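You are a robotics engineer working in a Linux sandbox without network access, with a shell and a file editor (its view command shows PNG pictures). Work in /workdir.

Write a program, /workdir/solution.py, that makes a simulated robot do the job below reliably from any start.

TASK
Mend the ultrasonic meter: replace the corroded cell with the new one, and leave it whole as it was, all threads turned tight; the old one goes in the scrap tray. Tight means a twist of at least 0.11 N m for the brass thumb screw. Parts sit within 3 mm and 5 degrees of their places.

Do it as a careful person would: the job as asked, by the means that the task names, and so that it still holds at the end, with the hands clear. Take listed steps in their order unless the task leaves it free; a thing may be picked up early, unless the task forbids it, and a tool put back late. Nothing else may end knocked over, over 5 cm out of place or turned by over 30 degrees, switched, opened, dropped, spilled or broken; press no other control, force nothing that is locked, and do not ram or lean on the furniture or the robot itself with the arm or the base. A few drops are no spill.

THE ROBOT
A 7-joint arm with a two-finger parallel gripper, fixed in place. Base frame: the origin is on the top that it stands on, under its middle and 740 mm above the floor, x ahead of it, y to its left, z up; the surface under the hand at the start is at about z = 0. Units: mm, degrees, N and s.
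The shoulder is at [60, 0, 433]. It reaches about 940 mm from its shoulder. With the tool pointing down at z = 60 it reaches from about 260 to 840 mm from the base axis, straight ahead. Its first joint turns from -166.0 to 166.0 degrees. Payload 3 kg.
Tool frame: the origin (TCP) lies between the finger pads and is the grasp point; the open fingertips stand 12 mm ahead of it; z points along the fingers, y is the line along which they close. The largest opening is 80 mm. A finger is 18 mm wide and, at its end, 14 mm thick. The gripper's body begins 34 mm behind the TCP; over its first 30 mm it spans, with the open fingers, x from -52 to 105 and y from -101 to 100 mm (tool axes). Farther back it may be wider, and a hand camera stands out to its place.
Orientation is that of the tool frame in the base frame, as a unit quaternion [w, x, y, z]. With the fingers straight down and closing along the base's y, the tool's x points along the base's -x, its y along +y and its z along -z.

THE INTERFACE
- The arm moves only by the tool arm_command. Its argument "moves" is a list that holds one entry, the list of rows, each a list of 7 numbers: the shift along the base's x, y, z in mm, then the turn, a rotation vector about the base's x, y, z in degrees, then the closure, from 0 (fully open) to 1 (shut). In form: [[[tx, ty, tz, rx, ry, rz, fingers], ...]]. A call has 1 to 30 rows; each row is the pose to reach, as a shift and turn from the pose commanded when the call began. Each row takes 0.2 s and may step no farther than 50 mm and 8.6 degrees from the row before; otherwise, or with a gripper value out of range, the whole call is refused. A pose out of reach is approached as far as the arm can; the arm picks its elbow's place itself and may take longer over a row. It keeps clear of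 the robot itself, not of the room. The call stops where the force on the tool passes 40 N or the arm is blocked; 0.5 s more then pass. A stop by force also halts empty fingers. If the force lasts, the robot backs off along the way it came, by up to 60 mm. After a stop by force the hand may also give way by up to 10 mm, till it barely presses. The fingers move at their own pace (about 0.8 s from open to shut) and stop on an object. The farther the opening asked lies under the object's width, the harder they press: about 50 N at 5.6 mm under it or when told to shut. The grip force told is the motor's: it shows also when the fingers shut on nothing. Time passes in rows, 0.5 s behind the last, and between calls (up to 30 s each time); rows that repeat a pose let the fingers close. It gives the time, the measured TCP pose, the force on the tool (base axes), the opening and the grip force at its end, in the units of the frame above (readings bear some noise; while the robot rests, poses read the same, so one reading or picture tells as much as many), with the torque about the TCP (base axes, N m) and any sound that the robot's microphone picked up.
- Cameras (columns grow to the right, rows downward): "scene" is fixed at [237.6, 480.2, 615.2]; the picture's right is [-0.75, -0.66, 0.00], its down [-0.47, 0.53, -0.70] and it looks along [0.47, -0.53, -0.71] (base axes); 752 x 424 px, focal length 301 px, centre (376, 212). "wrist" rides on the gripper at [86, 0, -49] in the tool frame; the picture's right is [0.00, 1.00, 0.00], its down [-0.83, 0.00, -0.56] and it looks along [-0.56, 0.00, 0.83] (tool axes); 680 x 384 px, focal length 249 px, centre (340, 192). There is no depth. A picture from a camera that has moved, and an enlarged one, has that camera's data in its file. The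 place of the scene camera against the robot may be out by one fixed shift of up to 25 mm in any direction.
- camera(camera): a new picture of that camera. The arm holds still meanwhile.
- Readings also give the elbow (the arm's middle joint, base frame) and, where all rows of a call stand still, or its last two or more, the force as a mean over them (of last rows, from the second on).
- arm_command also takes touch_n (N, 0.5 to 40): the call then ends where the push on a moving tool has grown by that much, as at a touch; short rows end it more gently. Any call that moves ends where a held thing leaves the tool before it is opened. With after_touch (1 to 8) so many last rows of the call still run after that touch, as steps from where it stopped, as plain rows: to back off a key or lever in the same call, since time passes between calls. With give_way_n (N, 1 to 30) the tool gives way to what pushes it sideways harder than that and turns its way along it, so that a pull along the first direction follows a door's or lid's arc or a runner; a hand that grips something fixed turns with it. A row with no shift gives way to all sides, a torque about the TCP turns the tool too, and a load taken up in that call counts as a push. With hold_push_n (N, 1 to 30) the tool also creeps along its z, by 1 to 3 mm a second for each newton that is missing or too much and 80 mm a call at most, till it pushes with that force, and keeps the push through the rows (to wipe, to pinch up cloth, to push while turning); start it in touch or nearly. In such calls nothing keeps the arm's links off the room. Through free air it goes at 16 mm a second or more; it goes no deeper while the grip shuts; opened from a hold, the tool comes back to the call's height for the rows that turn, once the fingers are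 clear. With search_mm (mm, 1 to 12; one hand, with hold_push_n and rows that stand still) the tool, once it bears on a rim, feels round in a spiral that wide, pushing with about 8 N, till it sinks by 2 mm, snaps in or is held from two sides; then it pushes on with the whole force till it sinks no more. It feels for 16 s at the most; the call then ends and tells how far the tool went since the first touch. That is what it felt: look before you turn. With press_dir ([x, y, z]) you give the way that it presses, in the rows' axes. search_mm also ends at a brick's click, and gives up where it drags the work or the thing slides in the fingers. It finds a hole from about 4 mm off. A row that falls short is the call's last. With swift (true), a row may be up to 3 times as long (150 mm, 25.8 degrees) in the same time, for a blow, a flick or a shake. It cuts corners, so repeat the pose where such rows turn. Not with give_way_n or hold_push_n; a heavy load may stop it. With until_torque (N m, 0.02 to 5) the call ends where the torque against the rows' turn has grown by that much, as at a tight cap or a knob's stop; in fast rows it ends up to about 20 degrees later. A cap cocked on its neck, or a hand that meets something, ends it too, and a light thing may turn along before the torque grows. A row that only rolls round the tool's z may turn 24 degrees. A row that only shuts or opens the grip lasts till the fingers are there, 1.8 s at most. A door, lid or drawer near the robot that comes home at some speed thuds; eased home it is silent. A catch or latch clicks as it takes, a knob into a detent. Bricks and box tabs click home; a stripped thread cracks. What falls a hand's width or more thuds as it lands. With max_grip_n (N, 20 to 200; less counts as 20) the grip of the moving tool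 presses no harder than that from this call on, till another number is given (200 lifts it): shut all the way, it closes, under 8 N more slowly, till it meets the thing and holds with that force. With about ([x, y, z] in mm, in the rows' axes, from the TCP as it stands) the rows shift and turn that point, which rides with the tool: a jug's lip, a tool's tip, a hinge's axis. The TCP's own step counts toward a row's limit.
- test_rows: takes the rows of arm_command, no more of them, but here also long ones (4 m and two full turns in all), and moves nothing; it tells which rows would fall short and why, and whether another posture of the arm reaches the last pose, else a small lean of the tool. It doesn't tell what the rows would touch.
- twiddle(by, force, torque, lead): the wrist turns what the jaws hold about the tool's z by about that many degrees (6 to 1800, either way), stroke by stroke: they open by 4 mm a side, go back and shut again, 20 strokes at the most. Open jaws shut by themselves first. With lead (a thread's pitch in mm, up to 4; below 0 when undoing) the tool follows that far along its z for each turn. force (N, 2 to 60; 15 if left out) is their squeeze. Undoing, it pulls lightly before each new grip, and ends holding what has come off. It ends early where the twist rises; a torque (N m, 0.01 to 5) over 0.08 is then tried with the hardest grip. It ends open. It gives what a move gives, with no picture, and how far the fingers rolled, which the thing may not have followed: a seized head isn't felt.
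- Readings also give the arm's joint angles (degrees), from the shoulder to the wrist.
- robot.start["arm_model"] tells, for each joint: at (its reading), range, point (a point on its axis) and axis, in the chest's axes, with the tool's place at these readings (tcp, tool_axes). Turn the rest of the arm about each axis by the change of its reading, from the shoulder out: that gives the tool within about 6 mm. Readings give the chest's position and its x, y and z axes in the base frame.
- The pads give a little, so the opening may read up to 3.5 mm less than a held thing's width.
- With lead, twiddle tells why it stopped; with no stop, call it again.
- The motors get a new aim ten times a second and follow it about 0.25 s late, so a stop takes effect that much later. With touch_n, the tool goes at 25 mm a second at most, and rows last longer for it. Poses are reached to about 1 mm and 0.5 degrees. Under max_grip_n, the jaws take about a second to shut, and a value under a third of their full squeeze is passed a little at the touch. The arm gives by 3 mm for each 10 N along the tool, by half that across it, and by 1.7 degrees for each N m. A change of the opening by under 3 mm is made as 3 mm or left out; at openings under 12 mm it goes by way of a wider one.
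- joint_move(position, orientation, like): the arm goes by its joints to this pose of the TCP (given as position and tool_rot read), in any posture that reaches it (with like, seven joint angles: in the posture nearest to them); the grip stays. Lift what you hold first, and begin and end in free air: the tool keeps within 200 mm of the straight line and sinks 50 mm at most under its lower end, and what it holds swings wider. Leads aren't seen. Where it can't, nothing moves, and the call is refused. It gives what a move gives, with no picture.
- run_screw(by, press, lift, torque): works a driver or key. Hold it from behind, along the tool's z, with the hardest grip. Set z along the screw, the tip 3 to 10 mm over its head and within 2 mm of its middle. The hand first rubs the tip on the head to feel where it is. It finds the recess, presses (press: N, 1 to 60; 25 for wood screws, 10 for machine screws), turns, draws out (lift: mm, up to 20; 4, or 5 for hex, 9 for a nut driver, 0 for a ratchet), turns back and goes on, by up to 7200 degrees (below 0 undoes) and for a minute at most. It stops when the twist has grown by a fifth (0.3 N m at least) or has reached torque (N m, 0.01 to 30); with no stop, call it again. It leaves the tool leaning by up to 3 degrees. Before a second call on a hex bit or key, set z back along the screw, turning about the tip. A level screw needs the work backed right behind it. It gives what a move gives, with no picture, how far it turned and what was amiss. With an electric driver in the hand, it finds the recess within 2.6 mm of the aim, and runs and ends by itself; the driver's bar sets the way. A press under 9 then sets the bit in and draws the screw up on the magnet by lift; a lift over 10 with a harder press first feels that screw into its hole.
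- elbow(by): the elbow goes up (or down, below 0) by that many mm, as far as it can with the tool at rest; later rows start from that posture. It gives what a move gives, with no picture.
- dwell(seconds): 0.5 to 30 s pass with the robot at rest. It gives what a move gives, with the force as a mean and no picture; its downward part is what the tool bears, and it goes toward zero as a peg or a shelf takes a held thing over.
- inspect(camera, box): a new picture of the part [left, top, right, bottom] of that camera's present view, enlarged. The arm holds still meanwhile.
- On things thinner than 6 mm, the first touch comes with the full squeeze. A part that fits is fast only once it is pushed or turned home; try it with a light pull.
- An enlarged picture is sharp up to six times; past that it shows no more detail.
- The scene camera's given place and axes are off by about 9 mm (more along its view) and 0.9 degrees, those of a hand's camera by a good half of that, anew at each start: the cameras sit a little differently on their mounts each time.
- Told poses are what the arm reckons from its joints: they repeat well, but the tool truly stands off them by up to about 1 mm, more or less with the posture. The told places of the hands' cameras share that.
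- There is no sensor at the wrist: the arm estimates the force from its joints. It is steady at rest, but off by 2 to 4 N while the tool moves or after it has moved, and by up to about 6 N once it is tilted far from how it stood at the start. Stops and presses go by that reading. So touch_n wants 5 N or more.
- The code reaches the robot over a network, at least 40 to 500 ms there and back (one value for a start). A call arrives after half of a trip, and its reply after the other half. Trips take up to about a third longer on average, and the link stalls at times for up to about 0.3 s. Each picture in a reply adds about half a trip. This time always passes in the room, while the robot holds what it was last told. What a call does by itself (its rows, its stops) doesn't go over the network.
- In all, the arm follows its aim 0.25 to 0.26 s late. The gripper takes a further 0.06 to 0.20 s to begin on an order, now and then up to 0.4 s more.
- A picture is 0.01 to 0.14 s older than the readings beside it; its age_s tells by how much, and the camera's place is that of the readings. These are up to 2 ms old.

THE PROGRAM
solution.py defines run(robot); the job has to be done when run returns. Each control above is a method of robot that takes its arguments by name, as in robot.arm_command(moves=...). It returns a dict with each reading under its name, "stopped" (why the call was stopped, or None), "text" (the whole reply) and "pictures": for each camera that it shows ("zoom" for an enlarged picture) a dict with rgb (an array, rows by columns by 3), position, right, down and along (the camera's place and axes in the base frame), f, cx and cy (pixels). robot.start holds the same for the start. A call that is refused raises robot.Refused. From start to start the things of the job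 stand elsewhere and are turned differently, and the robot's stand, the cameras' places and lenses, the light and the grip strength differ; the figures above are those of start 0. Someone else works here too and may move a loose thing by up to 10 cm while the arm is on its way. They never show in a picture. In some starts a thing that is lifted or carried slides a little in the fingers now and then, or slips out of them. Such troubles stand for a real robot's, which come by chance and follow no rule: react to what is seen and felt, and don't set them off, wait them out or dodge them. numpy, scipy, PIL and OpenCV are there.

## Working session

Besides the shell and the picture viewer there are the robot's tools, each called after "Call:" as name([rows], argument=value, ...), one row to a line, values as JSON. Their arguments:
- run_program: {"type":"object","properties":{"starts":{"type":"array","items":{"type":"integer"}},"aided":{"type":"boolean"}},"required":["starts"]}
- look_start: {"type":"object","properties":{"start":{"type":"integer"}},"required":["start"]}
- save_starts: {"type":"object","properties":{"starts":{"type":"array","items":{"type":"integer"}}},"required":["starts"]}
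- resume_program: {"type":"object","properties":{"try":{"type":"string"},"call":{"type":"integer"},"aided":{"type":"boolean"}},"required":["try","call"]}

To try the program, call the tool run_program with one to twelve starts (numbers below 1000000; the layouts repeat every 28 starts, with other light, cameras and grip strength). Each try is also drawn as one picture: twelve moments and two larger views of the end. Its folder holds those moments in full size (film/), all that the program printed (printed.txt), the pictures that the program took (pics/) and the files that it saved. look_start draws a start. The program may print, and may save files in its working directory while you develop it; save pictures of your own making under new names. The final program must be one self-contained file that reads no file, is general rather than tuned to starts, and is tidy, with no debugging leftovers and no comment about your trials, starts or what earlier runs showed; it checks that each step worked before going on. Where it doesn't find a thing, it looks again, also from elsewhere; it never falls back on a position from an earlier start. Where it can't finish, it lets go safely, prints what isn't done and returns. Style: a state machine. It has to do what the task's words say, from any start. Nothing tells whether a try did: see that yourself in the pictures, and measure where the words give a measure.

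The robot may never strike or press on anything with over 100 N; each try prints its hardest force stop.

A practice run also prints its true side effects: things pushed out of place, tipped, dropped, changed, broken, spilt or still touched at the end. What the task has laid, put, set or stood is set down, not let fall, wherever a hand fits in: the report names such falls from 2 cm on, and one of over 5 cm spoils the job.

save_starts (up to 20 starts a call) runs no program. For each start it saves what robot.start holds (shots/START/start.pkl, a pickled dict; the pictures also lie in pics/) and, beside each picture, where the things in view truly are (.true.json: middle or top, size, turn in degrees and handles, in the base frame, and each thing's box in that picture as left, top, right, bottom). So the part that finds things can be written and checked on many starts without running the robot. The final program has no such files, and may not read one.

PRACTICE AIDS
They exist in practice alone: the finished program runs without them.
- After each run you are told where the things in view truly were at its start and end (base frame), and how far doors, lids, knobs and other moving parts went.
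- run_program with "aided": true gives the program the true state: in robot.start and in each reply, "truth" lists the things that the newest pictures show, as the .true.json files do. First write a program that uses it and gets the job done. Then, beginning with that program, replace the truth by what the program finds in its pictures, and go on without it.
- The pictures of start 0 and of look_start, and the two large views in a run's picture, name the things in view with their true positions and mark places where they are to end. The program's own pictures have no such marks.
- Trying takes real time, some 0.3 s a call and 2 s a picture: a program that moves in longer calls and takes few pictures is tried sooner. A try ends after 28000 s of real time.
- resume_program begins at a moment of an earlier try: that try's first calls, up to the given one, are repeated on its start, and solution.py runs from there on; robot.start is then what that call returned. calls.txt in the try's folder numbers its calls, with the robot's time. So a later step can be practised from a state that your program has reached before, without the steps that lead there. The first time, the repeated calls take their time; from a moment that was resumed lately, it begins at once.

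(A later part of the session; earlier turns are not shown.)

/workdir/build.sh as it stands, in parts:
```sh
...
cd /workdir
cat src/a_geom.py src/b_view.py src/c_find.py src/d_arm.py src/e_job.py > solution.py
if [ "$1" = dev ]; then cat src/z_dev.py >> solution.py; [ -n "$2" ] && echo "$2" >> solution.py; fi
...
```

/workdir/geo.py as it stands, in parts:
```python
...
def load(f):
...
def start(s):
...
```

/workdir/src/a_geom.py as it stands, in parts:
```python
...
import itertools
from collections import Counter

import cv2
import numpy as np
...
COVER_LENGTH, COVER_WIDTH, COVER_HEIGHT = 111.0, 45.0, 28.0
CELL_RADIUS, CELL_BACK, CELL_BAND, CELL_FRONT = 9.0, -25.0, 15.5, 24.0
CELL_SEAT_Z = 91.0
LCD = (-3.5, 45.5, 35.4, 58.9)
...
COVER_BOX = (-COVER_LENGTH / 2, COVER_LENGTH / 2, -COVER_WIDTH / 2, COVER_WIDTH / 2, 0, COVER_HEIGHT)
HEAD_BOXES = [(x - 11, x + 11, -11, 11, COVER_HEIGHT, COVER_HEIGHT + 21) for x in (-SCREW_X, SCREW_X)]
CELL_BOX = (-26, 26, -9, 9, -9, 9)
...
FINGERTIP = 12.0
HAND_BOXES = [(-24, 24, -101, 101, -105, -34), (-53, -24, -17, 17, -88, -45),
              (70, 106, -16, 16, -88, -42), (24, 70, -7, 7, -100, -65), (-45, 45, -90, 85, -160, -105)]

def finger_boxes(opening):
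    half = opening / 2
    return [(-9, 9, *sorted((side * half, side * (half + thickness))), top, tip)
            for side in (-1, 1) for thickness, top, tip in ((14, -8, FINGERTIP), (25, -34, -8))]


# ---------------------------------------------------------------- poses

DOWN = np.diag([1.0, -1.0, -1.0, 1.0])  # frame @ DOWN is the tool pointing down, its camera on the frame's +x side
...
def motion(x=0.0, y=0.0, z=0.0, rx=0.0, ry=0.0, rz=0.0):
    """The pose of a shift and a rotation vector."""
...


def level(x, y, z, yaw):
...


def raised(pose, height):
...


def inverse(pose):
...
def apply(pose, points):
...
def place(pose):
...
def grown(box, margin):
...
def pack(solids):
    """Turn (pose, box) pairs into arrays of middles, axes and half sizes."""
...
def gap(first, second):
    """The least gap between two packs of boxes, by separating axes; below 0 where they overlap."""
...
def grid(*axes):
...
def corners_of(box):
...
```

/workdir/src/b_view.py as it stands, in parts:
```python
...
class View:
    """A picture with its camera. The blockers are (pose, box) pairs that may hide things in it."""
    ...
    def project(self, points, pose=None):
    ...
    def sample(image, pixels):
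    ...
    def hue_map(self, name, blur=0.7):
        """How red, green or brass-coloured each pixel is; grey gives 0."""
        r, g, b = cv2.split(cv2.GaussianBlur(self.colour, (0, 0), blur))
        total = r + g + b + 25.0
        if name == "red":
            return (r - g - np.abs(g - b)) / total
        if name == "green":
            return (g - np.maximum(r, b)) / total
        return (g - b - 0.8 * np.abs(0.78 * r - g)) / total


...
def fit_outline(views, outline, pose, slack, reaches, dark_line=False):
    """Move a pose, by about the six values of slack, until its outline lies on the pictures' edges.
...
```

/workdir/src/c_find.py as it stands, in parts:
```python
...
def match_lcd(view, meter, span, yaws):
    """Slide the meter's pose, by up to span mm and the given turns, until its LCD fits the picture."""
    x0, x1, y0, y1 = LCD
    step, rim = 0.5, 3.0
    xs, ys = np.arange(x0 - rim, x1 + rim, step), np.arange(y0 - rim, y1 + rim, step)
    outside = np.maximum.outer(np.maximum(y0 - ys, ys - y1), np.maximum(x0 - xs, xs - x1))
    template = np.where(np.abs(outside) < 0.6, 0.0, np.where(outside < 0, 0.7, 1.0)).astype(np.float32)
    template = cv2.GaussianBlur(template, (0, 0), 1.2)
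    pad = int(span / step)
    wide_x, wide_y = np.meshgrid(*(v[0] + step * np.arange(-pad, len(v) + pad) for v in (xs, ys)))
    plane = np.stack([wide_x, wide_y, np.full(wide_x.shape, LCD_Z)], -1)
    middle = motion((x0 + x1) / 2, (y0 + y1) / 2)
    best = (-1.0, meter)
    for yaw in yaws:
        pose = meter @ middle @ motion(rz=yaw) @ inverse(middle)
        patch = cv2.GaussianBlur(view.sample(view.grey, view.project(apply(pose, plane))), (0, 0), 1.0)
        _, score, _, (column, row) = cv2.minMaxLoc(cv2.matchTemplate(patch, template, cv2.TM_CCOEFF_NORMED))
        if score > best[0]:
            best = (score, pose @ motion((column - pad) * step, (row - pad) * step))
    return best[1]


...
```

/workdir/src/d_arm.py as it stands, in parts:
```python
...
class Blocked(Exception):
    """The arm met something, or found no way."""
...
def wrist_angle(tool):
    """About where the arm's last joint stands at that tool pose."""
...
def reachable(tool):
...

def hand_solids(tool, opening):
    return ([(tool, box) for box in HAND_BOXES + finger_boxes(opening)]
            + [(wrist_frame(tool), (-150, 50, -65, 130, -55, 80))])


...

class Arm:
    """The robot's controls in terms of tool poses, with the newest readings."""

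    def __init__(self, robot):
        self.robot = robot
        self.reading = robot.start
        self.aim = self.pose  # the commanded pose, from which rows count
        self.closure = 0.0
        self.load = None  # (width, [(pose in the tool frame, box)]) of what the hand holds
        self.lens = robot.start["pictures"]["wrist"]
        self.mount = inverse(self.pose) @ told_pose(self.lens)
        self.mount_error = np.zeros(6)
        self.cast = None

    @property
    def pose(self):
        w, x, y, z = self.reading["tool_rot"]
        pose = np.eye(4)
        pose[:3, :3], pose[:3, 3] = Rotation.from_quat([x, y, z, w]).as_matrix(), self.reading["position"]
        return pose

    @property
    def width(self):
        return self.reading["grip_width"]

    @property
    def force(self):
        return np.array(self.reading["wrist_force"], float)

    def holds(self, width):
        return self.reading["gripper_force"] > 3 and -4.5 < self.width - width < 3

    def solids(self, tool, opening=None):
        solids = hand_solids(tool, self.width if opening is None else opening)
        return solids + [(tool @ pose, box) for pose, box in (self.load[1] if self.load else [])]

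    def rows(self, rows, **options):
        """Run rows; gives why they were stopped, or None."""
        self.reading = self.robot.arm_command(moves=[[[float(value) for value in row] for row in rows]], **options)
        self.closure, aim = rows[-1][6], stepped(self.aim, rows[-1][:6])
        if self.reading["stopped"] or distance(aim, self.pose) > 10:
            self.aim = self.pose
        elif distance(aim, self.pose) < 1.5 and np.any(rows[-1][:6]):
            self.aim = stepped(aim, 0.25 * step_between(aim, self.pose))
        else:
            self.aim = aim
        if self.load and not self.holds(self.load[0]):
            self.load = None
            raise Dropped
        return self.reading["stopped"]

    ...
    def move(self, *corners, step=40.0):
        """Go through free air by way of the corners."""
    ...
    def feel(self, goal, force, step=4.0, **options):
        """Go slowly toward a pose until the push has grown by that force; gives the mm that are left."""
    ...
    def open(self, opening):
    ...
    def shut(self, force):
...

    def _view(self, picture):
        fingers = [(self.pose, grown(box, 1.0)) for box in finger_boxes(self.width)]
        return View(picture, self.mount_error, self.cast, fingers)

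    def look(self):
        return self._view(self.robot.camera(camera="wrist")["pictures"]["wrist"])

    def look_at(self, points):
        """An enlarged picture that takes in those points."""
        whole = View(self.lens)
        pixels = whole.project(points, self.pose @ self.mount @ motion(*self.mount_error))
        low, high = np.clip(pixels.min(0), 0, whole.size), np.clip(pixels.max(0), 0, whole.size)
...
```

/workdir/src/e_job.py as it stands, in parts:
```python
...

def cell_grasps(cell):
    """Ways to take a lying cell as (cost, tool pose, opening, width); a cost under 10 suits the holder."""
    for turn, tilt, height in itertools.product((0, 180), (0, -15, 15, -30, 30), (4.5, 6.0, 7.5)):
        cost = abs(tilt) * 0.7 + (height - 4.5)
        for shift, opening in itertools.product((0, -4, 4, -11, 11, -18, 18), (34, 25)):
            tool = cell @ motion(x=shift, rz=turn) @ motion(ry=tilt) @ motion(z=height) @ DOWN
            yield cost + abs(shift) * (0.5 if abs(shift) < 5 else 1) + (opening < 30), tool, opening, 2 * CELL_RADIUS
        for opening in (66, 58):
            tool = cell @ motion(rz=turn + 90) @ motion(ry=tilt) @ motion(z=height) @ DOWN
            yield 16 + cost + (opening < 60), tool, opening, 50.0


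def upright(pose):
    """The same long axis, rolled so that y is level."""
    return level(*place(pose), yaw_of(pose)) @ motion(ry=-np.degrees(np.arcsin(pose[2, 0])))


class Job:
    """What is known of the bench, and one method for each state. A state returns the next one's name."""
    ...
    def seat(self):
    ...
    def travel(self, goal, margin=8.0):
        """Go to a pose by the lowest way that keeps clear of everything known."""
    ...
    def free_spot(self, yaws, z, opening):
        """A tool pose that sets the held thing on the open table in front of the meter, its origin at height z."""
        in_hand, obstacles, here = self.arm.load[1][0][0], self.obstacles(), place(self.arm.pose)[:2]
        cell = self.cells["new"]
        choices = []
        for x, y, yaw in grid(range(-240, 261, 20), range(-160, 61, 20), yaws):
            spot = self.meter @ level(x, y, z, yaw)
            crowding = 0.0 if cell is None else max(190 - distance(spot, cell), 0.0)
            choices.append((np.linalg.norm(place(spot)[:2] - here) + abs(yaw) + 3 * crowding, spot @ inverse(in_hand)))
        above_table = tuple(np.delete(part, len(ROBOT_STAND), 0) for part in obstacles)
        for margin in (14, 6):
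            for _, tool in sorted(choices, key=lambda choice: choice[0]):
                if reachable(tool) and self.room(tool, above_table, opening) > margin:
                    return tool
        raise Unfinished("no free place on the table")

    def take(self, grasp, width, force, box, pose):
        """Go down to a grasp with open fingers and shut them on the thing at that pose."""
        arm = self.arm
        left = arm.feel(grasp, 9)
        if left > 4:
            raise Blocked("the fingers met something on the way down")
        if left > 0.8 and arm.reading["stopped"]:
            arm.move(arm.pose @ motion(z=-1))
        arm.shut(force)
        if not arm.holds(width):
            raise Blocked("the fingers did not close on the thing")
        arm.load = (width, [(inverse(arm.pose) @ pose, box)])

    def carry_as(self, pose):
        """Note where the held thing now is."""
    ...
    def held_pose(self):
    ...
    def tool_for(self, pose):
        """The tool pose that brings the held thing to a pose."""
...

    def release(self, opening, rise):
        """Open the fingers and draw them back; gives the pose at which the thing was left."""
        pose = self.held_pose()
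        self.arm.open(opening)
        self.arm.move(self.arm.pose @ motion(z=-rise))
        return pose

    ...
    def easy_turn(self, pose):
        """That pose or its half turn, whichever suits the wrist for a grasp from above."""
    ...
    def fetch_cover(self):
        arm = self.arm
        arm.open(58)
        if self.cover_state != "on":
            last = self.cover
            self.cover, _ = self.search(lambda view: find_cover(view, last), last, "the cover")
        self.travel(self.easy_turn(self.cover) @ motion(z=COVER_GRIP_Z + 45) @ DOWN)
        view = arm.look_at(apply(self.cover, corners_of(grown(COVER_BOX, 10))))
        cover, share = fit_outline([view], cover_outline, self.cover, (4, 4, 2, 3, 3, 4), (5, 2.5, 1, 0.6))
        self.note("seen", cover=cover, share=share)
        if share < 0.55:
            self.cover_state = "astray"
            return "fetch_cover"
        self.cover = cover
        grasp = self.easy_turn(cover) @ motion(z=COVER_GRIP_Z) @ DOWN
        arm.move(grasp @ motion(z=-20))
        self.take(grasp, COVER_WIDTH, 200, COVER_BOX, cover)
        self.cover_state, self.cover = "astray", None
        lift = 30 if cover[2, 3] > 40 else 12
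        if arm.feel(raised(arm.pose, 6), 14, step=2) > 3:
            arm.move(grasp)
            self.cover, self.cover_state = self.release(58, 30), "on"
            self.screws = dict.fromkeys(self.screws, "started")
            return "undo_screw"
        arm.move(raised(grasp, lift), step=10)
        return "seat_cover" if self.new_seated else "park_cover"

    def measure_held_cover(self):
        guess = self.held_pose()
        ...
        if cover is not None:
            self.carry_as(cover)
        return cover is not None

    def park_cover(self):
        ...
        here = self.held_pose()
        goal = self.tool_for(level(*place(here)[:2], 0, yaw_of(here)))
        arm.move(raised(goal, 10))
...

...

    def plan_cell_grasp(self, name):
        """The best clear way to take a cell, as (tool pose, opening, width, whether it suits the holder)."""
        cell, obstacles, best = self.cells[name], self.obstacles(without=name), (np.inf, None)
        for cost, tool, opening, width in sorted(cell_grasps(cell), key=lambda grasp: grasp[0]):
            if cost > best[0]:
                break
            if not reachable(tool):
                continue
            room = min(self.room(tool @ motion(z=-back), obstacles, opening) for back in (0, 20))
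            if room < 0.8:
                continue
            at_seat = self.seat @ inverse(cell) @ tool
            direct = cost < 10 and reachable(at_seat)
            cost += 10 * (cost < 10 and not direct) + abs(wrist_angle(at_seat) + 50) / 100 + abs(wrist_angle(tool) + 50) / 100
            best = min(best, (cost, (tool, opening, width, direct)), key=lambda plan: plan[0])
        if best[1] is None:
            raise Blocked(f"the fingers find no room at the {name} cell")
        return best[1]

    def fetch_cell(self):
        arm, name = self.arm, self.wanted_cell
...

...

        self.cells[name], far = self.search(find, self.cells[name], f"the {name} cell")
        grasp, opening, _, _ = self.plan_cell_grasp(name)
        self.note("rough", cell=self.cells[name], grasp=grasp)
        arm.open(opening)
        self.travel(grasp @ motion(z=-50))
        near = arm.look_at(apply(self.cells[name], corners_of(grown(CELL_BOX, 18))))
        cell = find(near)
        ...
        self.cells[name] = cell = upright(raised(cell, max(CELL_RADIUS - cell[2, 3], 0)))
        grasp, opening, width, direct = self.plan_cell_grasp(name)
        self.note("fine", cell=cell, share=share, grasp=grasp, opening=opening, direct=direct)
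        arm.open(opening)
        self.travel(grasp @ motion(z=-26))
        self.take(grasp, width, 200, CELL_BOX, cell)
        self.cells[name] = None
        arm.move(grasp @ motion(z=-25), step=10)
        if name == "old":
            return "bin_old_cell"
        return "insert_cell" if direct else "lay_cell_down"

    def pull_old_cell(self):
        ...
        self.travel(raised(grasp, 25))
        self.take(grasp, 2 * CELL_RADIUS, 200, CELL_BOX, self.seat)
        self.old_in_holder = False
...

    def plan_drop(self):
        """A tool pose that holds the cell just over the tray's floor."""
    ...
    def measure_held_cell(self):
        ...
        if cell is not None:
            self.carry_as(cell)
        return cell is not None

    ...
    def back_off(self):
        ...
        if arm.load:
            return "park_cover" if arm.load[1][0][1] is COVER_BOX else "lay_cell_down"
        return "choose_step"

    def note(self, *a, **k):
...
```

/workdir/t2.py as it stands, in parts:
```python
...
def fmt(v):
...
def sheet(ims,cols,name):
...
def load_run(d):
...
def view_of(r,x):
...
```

View /workdir/pics/t.png

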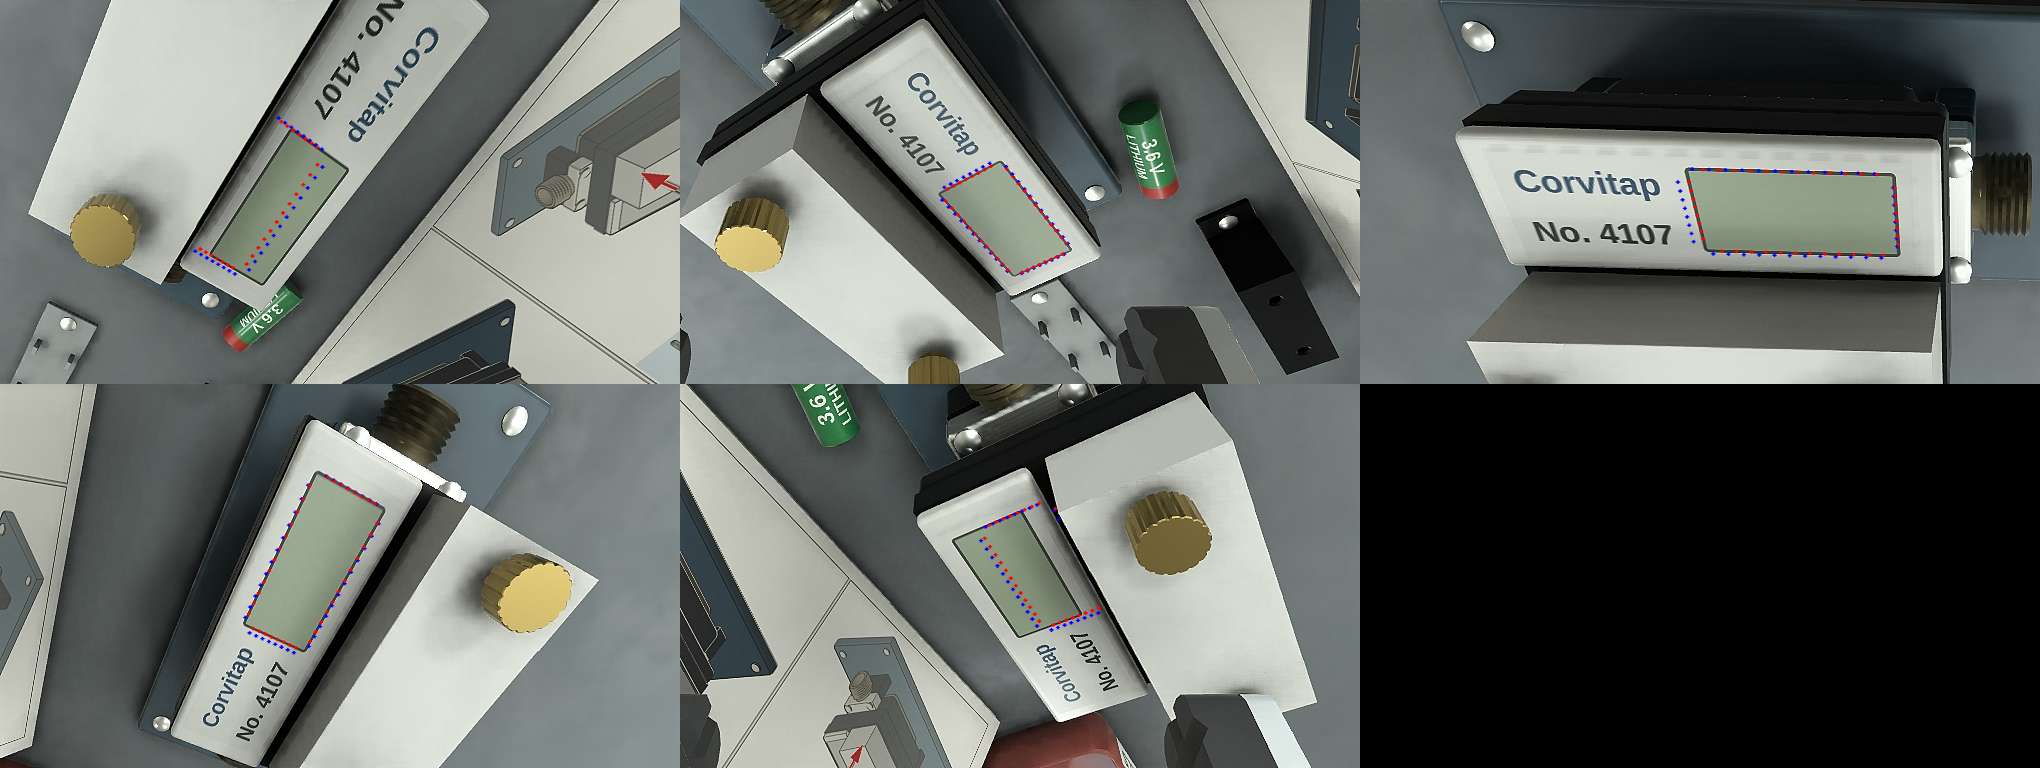

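```bash
cd /workdir && python3 - <<'E'
s=open('src/c_find.py').read()
old=s[s.index('    outside = np.maximum.outer'):s.index('    pad = int(span / step)')]
s=s.replace(old,'''    inside = np.maximum.outer(np.maximum(y0 - ys, ys - y1), np.maximum(x0 - xs, xs - x1)) < 0
    template = cv2.GaussianBlur(inside.astype(np.float32), (0, 0), 1.5)
    tint = np.clip(view.hue_map("pale green", 1.5), 0, 0.06)
''')
s=s.replace('''        patch = cv2.GaussianBlur(view.sample(view.grey, view.project(apply(pose, plane))), (0, 0), 1.0)
''','''        patch = view.sample(tint, view.project(apply(pose, plane)))
''')
s=s.replace('''"""Slide the meter's pose, by up to span mm and the given turns, until its LCD fits the picture."""''','''"""Slide the meter's pose, by up to span mm and the given turns, until its LCD lies on the pale green patch."""''')
s=s.replace("step, rim = 0.5, 3.0","step, rim = 0.5, 5.0")
open('src/c_find.py','w').write(s)
s=open('src/b_view.py').read()
s=s.replace('''        return (g - b - 0.8''','''        if name == "pale green":
            return (2 * g - r - b) / total
        return (g - b - 0.8''')
s=s.replace("How red, green or brass-coloured each","How red, green, pale green or brass-coloured each")
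open('src/b_view.py','w').write(s)
s=open('src/a_geom.py').read()
old=s[s.index('def finger_boxes'):s.index('# ---------------------------------------------------------------- poses')]
s=s.replace(old,'''def finger_boxes(opening, narrowest=None):
    """The two fingers; with narrowest, all the room that they pass through while they close that far."""
    inner, outer = (opening if narrowest is None else narrowest) / 2, opening / 2
    return [(-9, 9, *sorted((side * inner, side * (outer + thickness))), top, tip)
            for side in (-1, 1) for thickness, top, tip in ((14, -8, FINGERTIP), (25, -34, -8))]


''')
open('src/a_geom.py','w').write(s)
s=open('src/d_arm.py').read()
s=s.replace('''def hand_solids(tool, opening):
    return ([(tool, box) for box in HAND_BOXES + finger_boxes(opening)]''','''def hand_solids(tool, opening, narrowest=None):
    return ([(tool, box) for box in HAND_BOXES + finger_boxes(opening, narrowest)]''')
s=s.replace('''    def _view(self, picture):
        fingers = [(self.pose, grown(box, 1.0)) for box in finger_boxes(self.width)]
        return View(picture, self.mount_error, self.cast, fingers)

    def look(self):
        return self._view(self.robot.camera(camera="wrist")["pictures"]["wrist"])
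''','''    def _view(self, picture):
        fingers = [(self.pose, grown(box, 1.0)) for box in finger_boxes(self.width)]
        return View(picture, self.mount_error, self.cast, fingers)

    def look(self):
        """A picture of the bench; what the hand holds counts as being in the way."""
        view = self._view(self.robot.camera(camera="wrist")["pictures"]["wrist"])
        if self.load:
            view.blockers.append((self.held, grown(self.load.box, 3)))
        return view
''')
s=s.replace('''        self.load = None  # (width, [(pose in the tool frame, box)]) of what the hand holds
''','''        self.load = None
''')
s=s.replace('''class Arm:''','''@dataclass
class Load:
    """What the hand holds: its shape, its width between the pads, and its pose in the tool frame."""
    box: tuple
    width: float
    pose: np.ndarray


class Arm:''')
s=s.replace('''    def holds(self, width):''','''    @property
    def held(self):
        """The pose of the held thing."""
        return self.pose @ self.load.pose

    def bringing(self, pose):
        """The tool pose that brings the held thing to a pose."""
        return pose @ inverse(self.load.pose)

    def holds(self, width):''')
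s=s.replace('''        return solids + [(tool @ pose, box) for pose, box in (self.load[1] if self.load else [])]''','''        return solids + [(tool @ self.load.pose, self.load.box)] if self.load else solids''')
s=s.replace("self.holds(self.load[0])","self.holds(self.load.width)")
open('src/d_arm.py','w').write(s)
s=open('src/a_geom.py').read()
s=s.replace("from collections import Counter\n","from collections import Counter\nfrom dataclasses import dataclass\n")
open('src/a_geom.py','w').write(s)

s=open('src/e_job.py').read()
old=s[s.index('def cell_grasps'):s.index('def upright')]
s=s.replace(old,'''@dataclass
class Grasp:
    """A way to take a cell: the tool's pose in the cell's frame, and the load once the fingers have centred it."""
    cost: float
    tool: np.ndarray
    opening: float
    load: Load
    suits_holder: bool


def cell_grasps():
    """All the ways to take a lying cell, by its sides or by its ends, the plainest first."""
    grasps = []
    for turn, tilt, height in grid((0, 180), (0, -12, 12, -24, 24), (4.5, 6.0, 7.5)):
        cost = abs(tilt) + height - 4.5
        approach = motion(ry=tilt) @ motion(z=height) @ DOWN
        for along, (opening, aside, skew, extra) in itertools.product(
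                (0, -4, 4, -11, 11, -18, 18),
                ((34, 0, 0, 0), (25, 0, 0, 1), (50, -12, 0, 5), (50, 12, 0, 5), (76, -25, 0, 8), (76, 25, 0, 8),
                 (40, 0, -25, 6), (40, 0, 25, 6))):
            centred = motion(x=along, rz=turn) @ approach
            tool = motion(x=along, y=aside, rz=turn + skew) @ approach
            suits = tilt == 0 and abs(along) < 5
            grasps.append(Grasp(cost + extra + abs(along) / 2 + 10 * (not suits), tool, opening,
                                Load(CELL_BOX, 2 * CELL_RADIUS, inverse(centred)), suits))
        for opening, along, extra in ((66, 0, 0), (58, 0, 1), (80, -11, 4), (80, 11, 4)):
            centred = motion(rz=turn + 90) @ approach
            grasps.append(Grasp(cost + extra + 20, motion(x=along) @ centred, opening,
                                Load(CELL_BOX, CELL_LENGTH, inverse(centred)), False))
    return sorted(grasps, key=lambda grasp: grasp.cost)


''')
old=s[s.index('    def plan_cell_grasp'):s.index('    def fetch_cell')]
s=s.replace(old,'''    def plan_cell_grasp(self, name):
        """The plainest way to take a cell that leaves the hand clear of all else."""
        cell, obstacles, best = self.cells[name], self.obstacles(without=name), (np.inf, None)
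        for grasp in cell_grasps():
            if grasp.cost > best[0]:
                break
            tool, at_seat = cell @ grasp.tool, self.seat @ inverse(grasp.load.pose)
            if reachable(tool) and all(
                    gap(pack(hand_solids(tool @ motion(z=-back), grasp.opening, grasp.load.width)), obstacles) > 0.8
                    for back in (0, 20)):
                cost = grasp.cost + abs(wrist_angle(tool) + 50) / 100 + abs(wrist_angle(at_seat) + 50) / 100
                if grasp.suits_holder and not reachable(at_seat):
                    cost, grasp.suits_holder = cost + 10, False
                best = min(best, (cost, grasp), key=lambda plan: plan[0])
        if best[1] is None:
            raise Blocked(f"the fingers find no room at the {name} cell")
        return best[1]

''')
s=s.replace('''        grasp, opening, _, _ = self.plan_cell_grasp(name)
        self.note("rough", cell=self.cells[name], grasp=grasp)
        arm.open(opening)
        self.travel(grasp @ motion(z=-50))
''','''        grasp = self.plan_cell_grasp(name)
        self.note("rough", cell=self.cells[name], cost=grasp.cost)
        arm.open(grasp.opening)
        self.travel(self.cells[name] @ grasp.tool @ motion(z=-50))
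''')
s=s.replace('''        grasp, opening, width, direct = self.plan_cell_grasp(name)
        self.note("fine", cell=cell, share=share, grasp=grasp, opening=opening, direct=direct)
        arm.open(opening)
        self.travel(grasp @ motion(z=-26))
        self.take(grasp, width, 200, CELL_BOX, cell)
        self.cells[name] = None
        arm.move(grasp @ motion(z=-25), step=10)
''','''        grasp = self.plan_cell_grasp(name)
        tool = cell @ grasp.tool
        self.note("fine", cell=cell, share=share, cost=grasp.cost, tool=tool, opening=grasp.opening, direct=grasp.suits_holder)
        arm.open(grasp.opening)
        self.travel(tool @ motion(z=-26))
        self.take(tool, grasp.load)
        self.cells[name] = None
        arm.move(tool @ motion(z=-25), step=10)
''')
s=s.replace('return "insert_cell" if direct else','return "insert_cell" if grasp.suits_holder else')
old=s[s.index('    def take(self'):s.index('    def release(')]
s=s.replace(old,'''    def take(self, tool, load):
        """Go down to a tool pose with open fingers and shut them on the thing."""
        arm = self.arm
        left = arm.feel(tool, 9)
        if left > 4:
            raise Blocked("the fingers met something on the way down")
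        if left > 0.8 and arm.reading["stopped"]:
            arm.move(arm.pose @ motion(z=-1))
        arm.shut(200)
        if not arm.holds(load.width):
            raise Blocked("the fingers did not close on the thing")
        arm.load = load

''')
s=s.replace("self.held_pose()","self.arm.held").replace("self.tool_for(","arm.bringing(").replace("self.arm.load[1][0][0]","self.arm.load.pose").replace("arm.load[1][0][1] is","arm.load.box is")
s=s.replace("self.carry_as(cover)","self.arm.load.pose = inverse(self.arm.pose) @ cover").replace("self.carry_as(cell)","self.arm.load.pose = inverse(self.arm.pose) @ cell")
s=s.replace("self.take(grasp, COVER_WIDTH, 200, COVER_BOX, cover)","self.take(grasp, Load(COVER_BOX, COVER_WIDTH, inverse(grasp) @ cover))")
s=s.replace("self.take(grasp, 2 * CELL_RADIUS, 200, CELL_BOX, self.seat)","self.take(grasp, Load(CELL_BOX, 2 * CELL_RADIUS, inverse(grasp) @ self.seat))")
open('src/e_job.py','w').write(s)
s=open('src/a_geom.py').read()
s=s.replace("CELL_SEAT_Z = 91.0","CELL_LENGTH, CELL_SEAT_Z = 50.0, 91.0")
open('src/a_geom.py','w').write(s)
E
cat > t3.py <<'E'
from t2 import *
exec(open('src/e_job.py').read())
from geo import start
LEAF={}
def job_for(s):
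    d,t=start(s)
    class R: start=d
    j=Job(R); cv=t['white battery cover']; j.meter=level(*cv['centre'][:2],0,cv['yaw'])
    tr=t['scrap tray']; j.tray=level(*tr.get('centre',tr.get('top'))[:2],0,tr['yaw'])
    if 'leaflet' in t: j.leaflet=level(*t['leaflet']['centre'][:2],0,t['leaflet']['yaw'])@motion(y=-96.5)
    c=t['new cell']; j.cells['new']=level(*c['centre'],c['yaw']); return j
if __name__=='__main__':
  for s in range(28):
    j=job_for(s); arm=j.arm; t0=time.time()
    g=j.easy_turn(j.cover_home)@motion(z=23)@DOWN; arm.load=Load(COVER_BOX,45,inverse(g)@j.cover_home)
    arm.reading=dict(arm.reading,position=place(g),grip_width=45)
    tool=j.free_spot((0,),0,58); j.cover=tool@arm.load.pose; o=f'{s:2d} park {np.round(place(inverse(j.meter)@j.cover)[:2])}'
    g=j.easy_turn(j.seat)@motion(z=3.5)@DOWN; arm.load=Load(CELL_BOX,18,inverse(g)@j.seat); q=Rotation.from_matrix(g[:3,:3]).as_quat()
    arm.reading=dict(arm.reading,position=place(g),grip_width=17,tool_rot=[q[3],*q[:3]])
    try: dr=j.plan_drop(); o+=f' drop {fmt(inverse(j.tray)@dr@arm.load.pose)} w{wrist_angle(dr):.0f}'
    except Blocked as e: o+=' drop '+str(e)
    arm.load=None
    try:
        g=j.plan_cell_grasp('new'); o+=f' cost {g.cost} op {g.opening} w{g.load.width} {g.suits_holder} {fmt(g.tool@DOWN)} wrist {wrist_angle(j.cells["new"]@g.tool):.0f}/{wrist_angle(j.seat@inverse(g.load.pose)):.0f}'
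    except Blocked as e: o+=' '+str(e)
    print(o,'%.1fs'%(time.time()-t0))
E
python3 t3.py
```

```text
 0 park [ -40. -140.] drop (0.0 0.0 16.0 y180.0 p0.0 r0.0) w6 cost 0.0 op 34 w18.0 True (0.0 0.0 4.5 y0.0 p0.0 r0.0) wrist -86/22 0.2s
 1 park [ -20. -140.] drop (0.0 0.0 16.0 y0.0 p0.0 r0.0) w13 cost 0.0 op 34 w18.0 True (0.0 0.0 4.5 y180.0 p0.0 r0.0) wrist -92/-149 0.2s
 2 park [   0. -140.] drop (0.0 0.0 16.0 y180.0 p0.0 r0.0) w13 cost 0.0 op 34 w18.0 True (0.0 0.0 4.5 y0.0 p0.0 r0.0) wrist -18/31 0.2s
 3 park [ -20. -140.] drop (0.0 0.0 16.0 y0.0 p0.0 r0.0) w6 cost 0.0 op 34 w18.0 True (0.0 0.0 4.5 y0.0 p0.0 r0.0) wrist -150/24 0.2s
 4 park [-120. -100.] drop (-0.0 0.0 16.0 y-0.0 p0.0 r0.0) w-19 cost 0.0 op 34 w18.0 False (0.0 0.0 4.5 y180.0 p0.0 r0.0) wrist -58/-194 0.2s
 5 park [   0. -140.] drop (0.0 0.0 16.0 y180.0 p0.0 r0.0) w16 cost 1.5 op 34 w18.0 True (0.0 0.0 6.0 y0.0 p0.0 r0.0) wrist -2/38 0.2s
 6 park [   0. -140.] drop (0.0 0.0 16.0 y180.0 p0.0 r0.0) w-159 cost 0.0 op 34 w18.0 True (0.0 0.0 4.5 y180.0 p0.0 r0.0) wrist 81/-139 0.2s
 7 park [   0. -140.] drop (0.0 -0.0 20.5 y-90.0 p-10.0 r0.0) w-69 the fingers find no room at the new cell 1.0s
 8 park [   0. -140.] drop (0.0 -0.0 16.0 y0.0 p0.0 r0.0) w12 cost 0.0 op 34 w18.0 True (0.0 0.0 4.5 y0.0 p0.0 r0.0) wrist -15/32 0.2s
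 9 park [ -20. -140.] drop (0.0 0.0 16.0 y180.0 p0.0 r0.0) w14 cost 0.0 op 34 w18.0 True (0.0 0.0 4.5 y0.0 p0.0 r0.0) wrist -111/34 0.2s
10 park [ -20. -140.] drop (0.0 0.0 16.0 y0.0 p0.0 r0.0) w18 cost 0.0 op 34 w18.0 True (0.0 0.0 4.5 y0.0 p0.0 r0.0) wrist 22/38 0.2s
11 park [   0. -140.] drop (-22.0 0.0 16.0 y180.0 p0.0 r0.0) w-17 cost 9.5 op 40 w18.0 True (-4.0 0.0 6.0 y-25.0 p0.0 r0.0) wrist -58/-11 0.2s
12 park [ -20. -140.] drop (0.0 -0.0 16.0 y180.0 p0.0 r0.0) w15 cost 6.0 op 40 w18.0 True (0.0 0.0 4.5 y155.0 p0.0 r0.0) wrist 22/-146 0.2s
13 park [  -0. -140.] drop (0.0 0.0 16.0 y-0.0 p0.0 r0.0) w-14 cost 0.0 op 34 w18.0 True (0.0 0.0 4.5 y180.0 p0.0 r0.0) wrist -53/-188 0.2s
14 park [-100. -120.] drop (-22.0 0.0 16.0 y180.0 p0.0 r0.0) w-17 cost 8.0 op 40 w18.0 True (-4.0 0.0 4.5 y-25.0 p0.0 r0.0) wrist -86/-11 0.2s
15 park [   0. -140.] drop (0.0 0.0 16.0 y-0.0 p0.0 r0.0) w9 cost 0.0 op 34 w18.0 True (0.0 0.0 4.5 y0.0 p0.0 r0.0) wrist -130/28 0.2s
16 park [ -60. -140.] drop (0.0 0.0 16.0 y180.0 p0.0 r0.0) w18 cost 0.0 op 34 w18.0 True (0.0 0.0 4.5 y0.0 p0.0 r0.0) wrist -130/38 0.2s
17 park [-180.  -80.] drop (0.0 -0.0 16.0 y-135.0 p0.0 r0.0) w-54 cost 0.0 op 34 w18.0 True (0.0 0.0 4.5 y180.0 p0.0 r0.0) wrist -45/12 0.2s
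18 park [   0. -140.] drop (0.0 0.0 16.0 y120.0 p0.0 r0.0) w38 cost 0.0 op 34 w18.0 True (0.0 0.0 4.5 y0.0 p0.0 r0.0) wrist 35/-19 0.2s
19 park [-120. -100.] drop (0.0 0.0 16.0 y180.0 p0.0 r0.0) w17 cost 0.0 op 34 w18.0 True (0.0 0.0 4.5 y0.0 p0.0 r0.0) wrist -25/35 0.2s
20 park [   0. -140.] drop (0.0 0.0 16.0 y180.0 p0.0 r0.0) w10 cost 47.0 op 66 w50.0 False (0.0 3.1 6.9 y-90.0 p24.0 r0.0) wrist -79/116 0.9s
21 park [-120. -100.] drop (0.0 0.0 16.0 y-45.0 p0.0 r0.0) w55 cost 0.0 op 34 w18.0 True (0.0 0.0 4.5 y180.0 p0.0 r0.0) wrist -122/-153 0.2s
22 park [   0. -140.] drop (-22.0 -0.0 20.5 y180.0 p-10.0 r0.0) w12 cost 0.0 op 34 w18.0 True (0.0 0.0 4.5 y180.0 p0.0 r0.0) wrist 38/-152 0.2s
23 park [-200.  -20.] drop (22.0 -0.0 16.0 y-60.0 p0.0 r0.0) w-70 cost 0.0 op 34 w18.0 True (0.0 0.0 4.5 y0.0 p0.0 r0.0) wrist -32/38 0.2s
24 park [  20. -140.] drop (0.0 -0.0 16.0 y-0.0 p0.0 r0.0) w9 cost 0.0 op 34 w18.0 True (0.0 0.0 4.5 y180.0 p0.0 r0.0) wrist 23/-155 0.2s
25 park [   0. -140.] drop (0.0 0.0 16.0 y180.0 p0.0 r0.0) w10 cost 0.0 op 34 w18.0 True (0.0 0.0 4.5 y180.0 p0.0 r0.0) wrist -17/-153 0.2s
26 park [   0. -140.] drop (-0.0 -0.0 16.0 y180.0 p0.0 r0.0) w10 cost 3.5 op 34 w18.0 True (-4.0 0.0 6.0 y0.0 p0.0 r0.0) wrist -71/26 0.3s
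27 park [   0. -140.] drop (0.0 0.0 16.0 y-45.0 p0.0 r0.0) w55 cost 21.5 op 66 w50.0 False (0.0 0.0 6.0 y90.0 p0.0 r0.0) wrist 29/-63 0.2s
```

```bash
cd /workdir && cat > t4.py <<'E'
from t3 import *
j=job_for(7); cell=j.cells['new']; obs=j.obstacles('new'); print(fmt(inverse(j.meter)@j.leaflet),fmt(inverse(j.meter)@cell))
res=[]
for turn,skew,tilt,along,h in grid((90,270),(-20,-10,0,10,20),range(-30,31,6),(-12,0,12),(7.5,)):
    tool=cell@motion(x=along,rz=turn+skew)@motion(ry=tilt)@motion(z=h)@DOWN
    hs=hand_solids(tool,80 if along else 62,50); g=[(gap(pack([s]),tuple(p[k:k+1] for p in obs)),i,k) for i,s in enumerate(hs) for k in range(len(obs[0])) if k!=2]
    g.sort(); res.append((g[0][0],turn,skew,tilt,along,round(wrist_angle(tool)),[(round(a,1),b,c) for a,b,c in g[:3]]))
for r in sorted(res,reverse=True)[:14]: print([float(x) for x in r[1:6]],r[6])
E
python3 t4.py; python3 - <<'E'
import sys; sys.path.insert(0,'/workdir')
import os; os.chdir('/workdir')
from t2 import *
r=load_run('runs/018_start7'); r['mount']=np.zeros(6)
xs=[x for x in r['rec'] if x['state']=='survey'][3:]
m=level(111.6,589.3,0,-135)
for x in xs:
    v=view_of(r,x); v.blockers+=[(raised(m,78),b) for b in [grown(COVER_BOX,1)]+HEAD_BOXES]
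    rough=match_lcd(v,m,26,np.arange(-6,6.1,1.5))
    p,sh=fit_outline([v],lcd_outline,rough,(5,5,8,1,1,3),(3,1.5,.8),dark_line=True); print(fmt(rough),fmt(p),sh)
E
```

```text
(65.4 142.0 0.0 y4.0 p0.0 r0.0) (88.4 96.9 9.0 y-11.0 p0.0 r0.0)
[270.0, 10.0, 6.0, 12.0, 131.0] [(-4.7, 0, 3), (0.7, 5, 8), (2.5, 2, 5)]
[270.0, 10.0, 6.0, 0.0, 130.0] [(-9.3, 2, 5), (-2.6, 0, 3), (5.6, 9, 18)]
[270.0, 10.0, 12.0, 0.0, 130.0] [(-10.9, 0, 3), (-9.3, 2, 5), (3.4, 3, 5)]
[90.0, 0.0, -12.0, 12.0, -39.0] [(-11.4, 2, 18), (-9.0, 1, 5), (-6.1, 0, 3)]
[90.0, -10.0, -12.0, 12.0, -29.0] [(-12.7, 1, 5), (-8.8, 2, 18), (-0.2, 0, 3)]
[90.0, -10.0, -12.0, 0.0, -30.0] [(-12.7, 1, 5), (-11.6, 2, 18), (-9.6, 1, 3)]
[90.0, -20.0, -12.0, 12.0, -19.0] [(-12.7, 1, 5), (-7.5, 1, 3), (-3.6, 2, 18)]
[270.0, 10.0, 12.0, 12.0, 131.0] [(-12.9, 0, 3), (0.7, 5, 8), (2.5, 2, 5)]
[90.0, 10.0, -12.0, 12.0, -49.0] [(-12.9, 0, 3), (-11.5, 2, 18), (0.7, 7, 8)]
[90.0, -20.0, -6.0, 12.0, -19.0] [(-13.0, 2, 18), (-6.3, 1, 5), (-4.3, 0, 18)]
[270.0, 0.0, 6.0, 12.0, -219.0] [(-13.6, 2, 5), (2.3, 0, 3), (4.4, 5, 8)]
[270.0, 10.0, 6.0, -12.0, 129.0] [(-13.6, 2, 5), (-0.5, 0, 3), (1.6, 2, 3)]
[270.0, 0.0, 6.0, 0.0, -220.0] [(-13.8, 2, 5), (-6.2, 2, 3), (2.3, 0, 3)]
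[90.0, 0.0, -12.0, 0.0, -40.0] [(-14.2, 2, 18), (-12.7, 1, 5), (-6.1, 0, 3)]
(101.7 583.6 0.0 y-135.0 p0.0 r0.0) (102.2 581.5 -6.1 y-135.0 p-0.0 r-0.0) 1.0
(103.8 590.0 0.0 y-135.0 p0.0 r0.0) (98.9 587.7 -5.5 y-135.1 p0.2 r0.0) 1.0
(102.8 588.2 0.0 y-135.0 p0.0 r0.0) (101.0 592.7 -6.1 y-135.0 p0.2 r-0.2) 1.0
(109.1 591.8 0.0 y-135.0 p0.0 r0.0) (108.6 593.3 -6.3 y-135.0 p-0.1 r-0.0) 1.0
(106.7 585.8 0.0 y-135.0 p0.0 r0.0) (111.7 588.3 -5.7 y-135.1 p-0.2 r-0.1) 1.0
```

```bash
cd /workdir && cat >> t2.py <<'E'
def wire(view,pose,box,im,col=(0,255,0)):
    c=view.project(apply(pose,corners_of(box)))
    for i in range(8):
        for b in (1,2,4):
            if not i&b: cv2.line(im,tuple(int(round(v*8)) for v in c[i]),tuple(int(round(v*8)) for v in c[i|b]),col,1,cv2.LINE_AA,3)
    return im
E
python3 - <<'E'
from t2 import *
ims=[]
for d,idx in (('runs/018_start7',[5,6,7,8,9]),('runs/018_start0',[5,7,8,9])):
    r=load_run(d)
    for i in idx:
        v=view_of(r,r['rec'][i]); im=v.rgb[:,:,::-1].copy()
        wire(v,r['meter'],(-76,76,11,39,22,50),im); wire(v,r['meter'],(-64,64,0,50,11,56),im,(0,0,255)); wire(v,r['meter'],(-104,104,-28,76,0,11),im,(255,255,0)); ims.append(im)
sheet(ims,3,'pics/t.png')
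E
```

```text
(no output)
```

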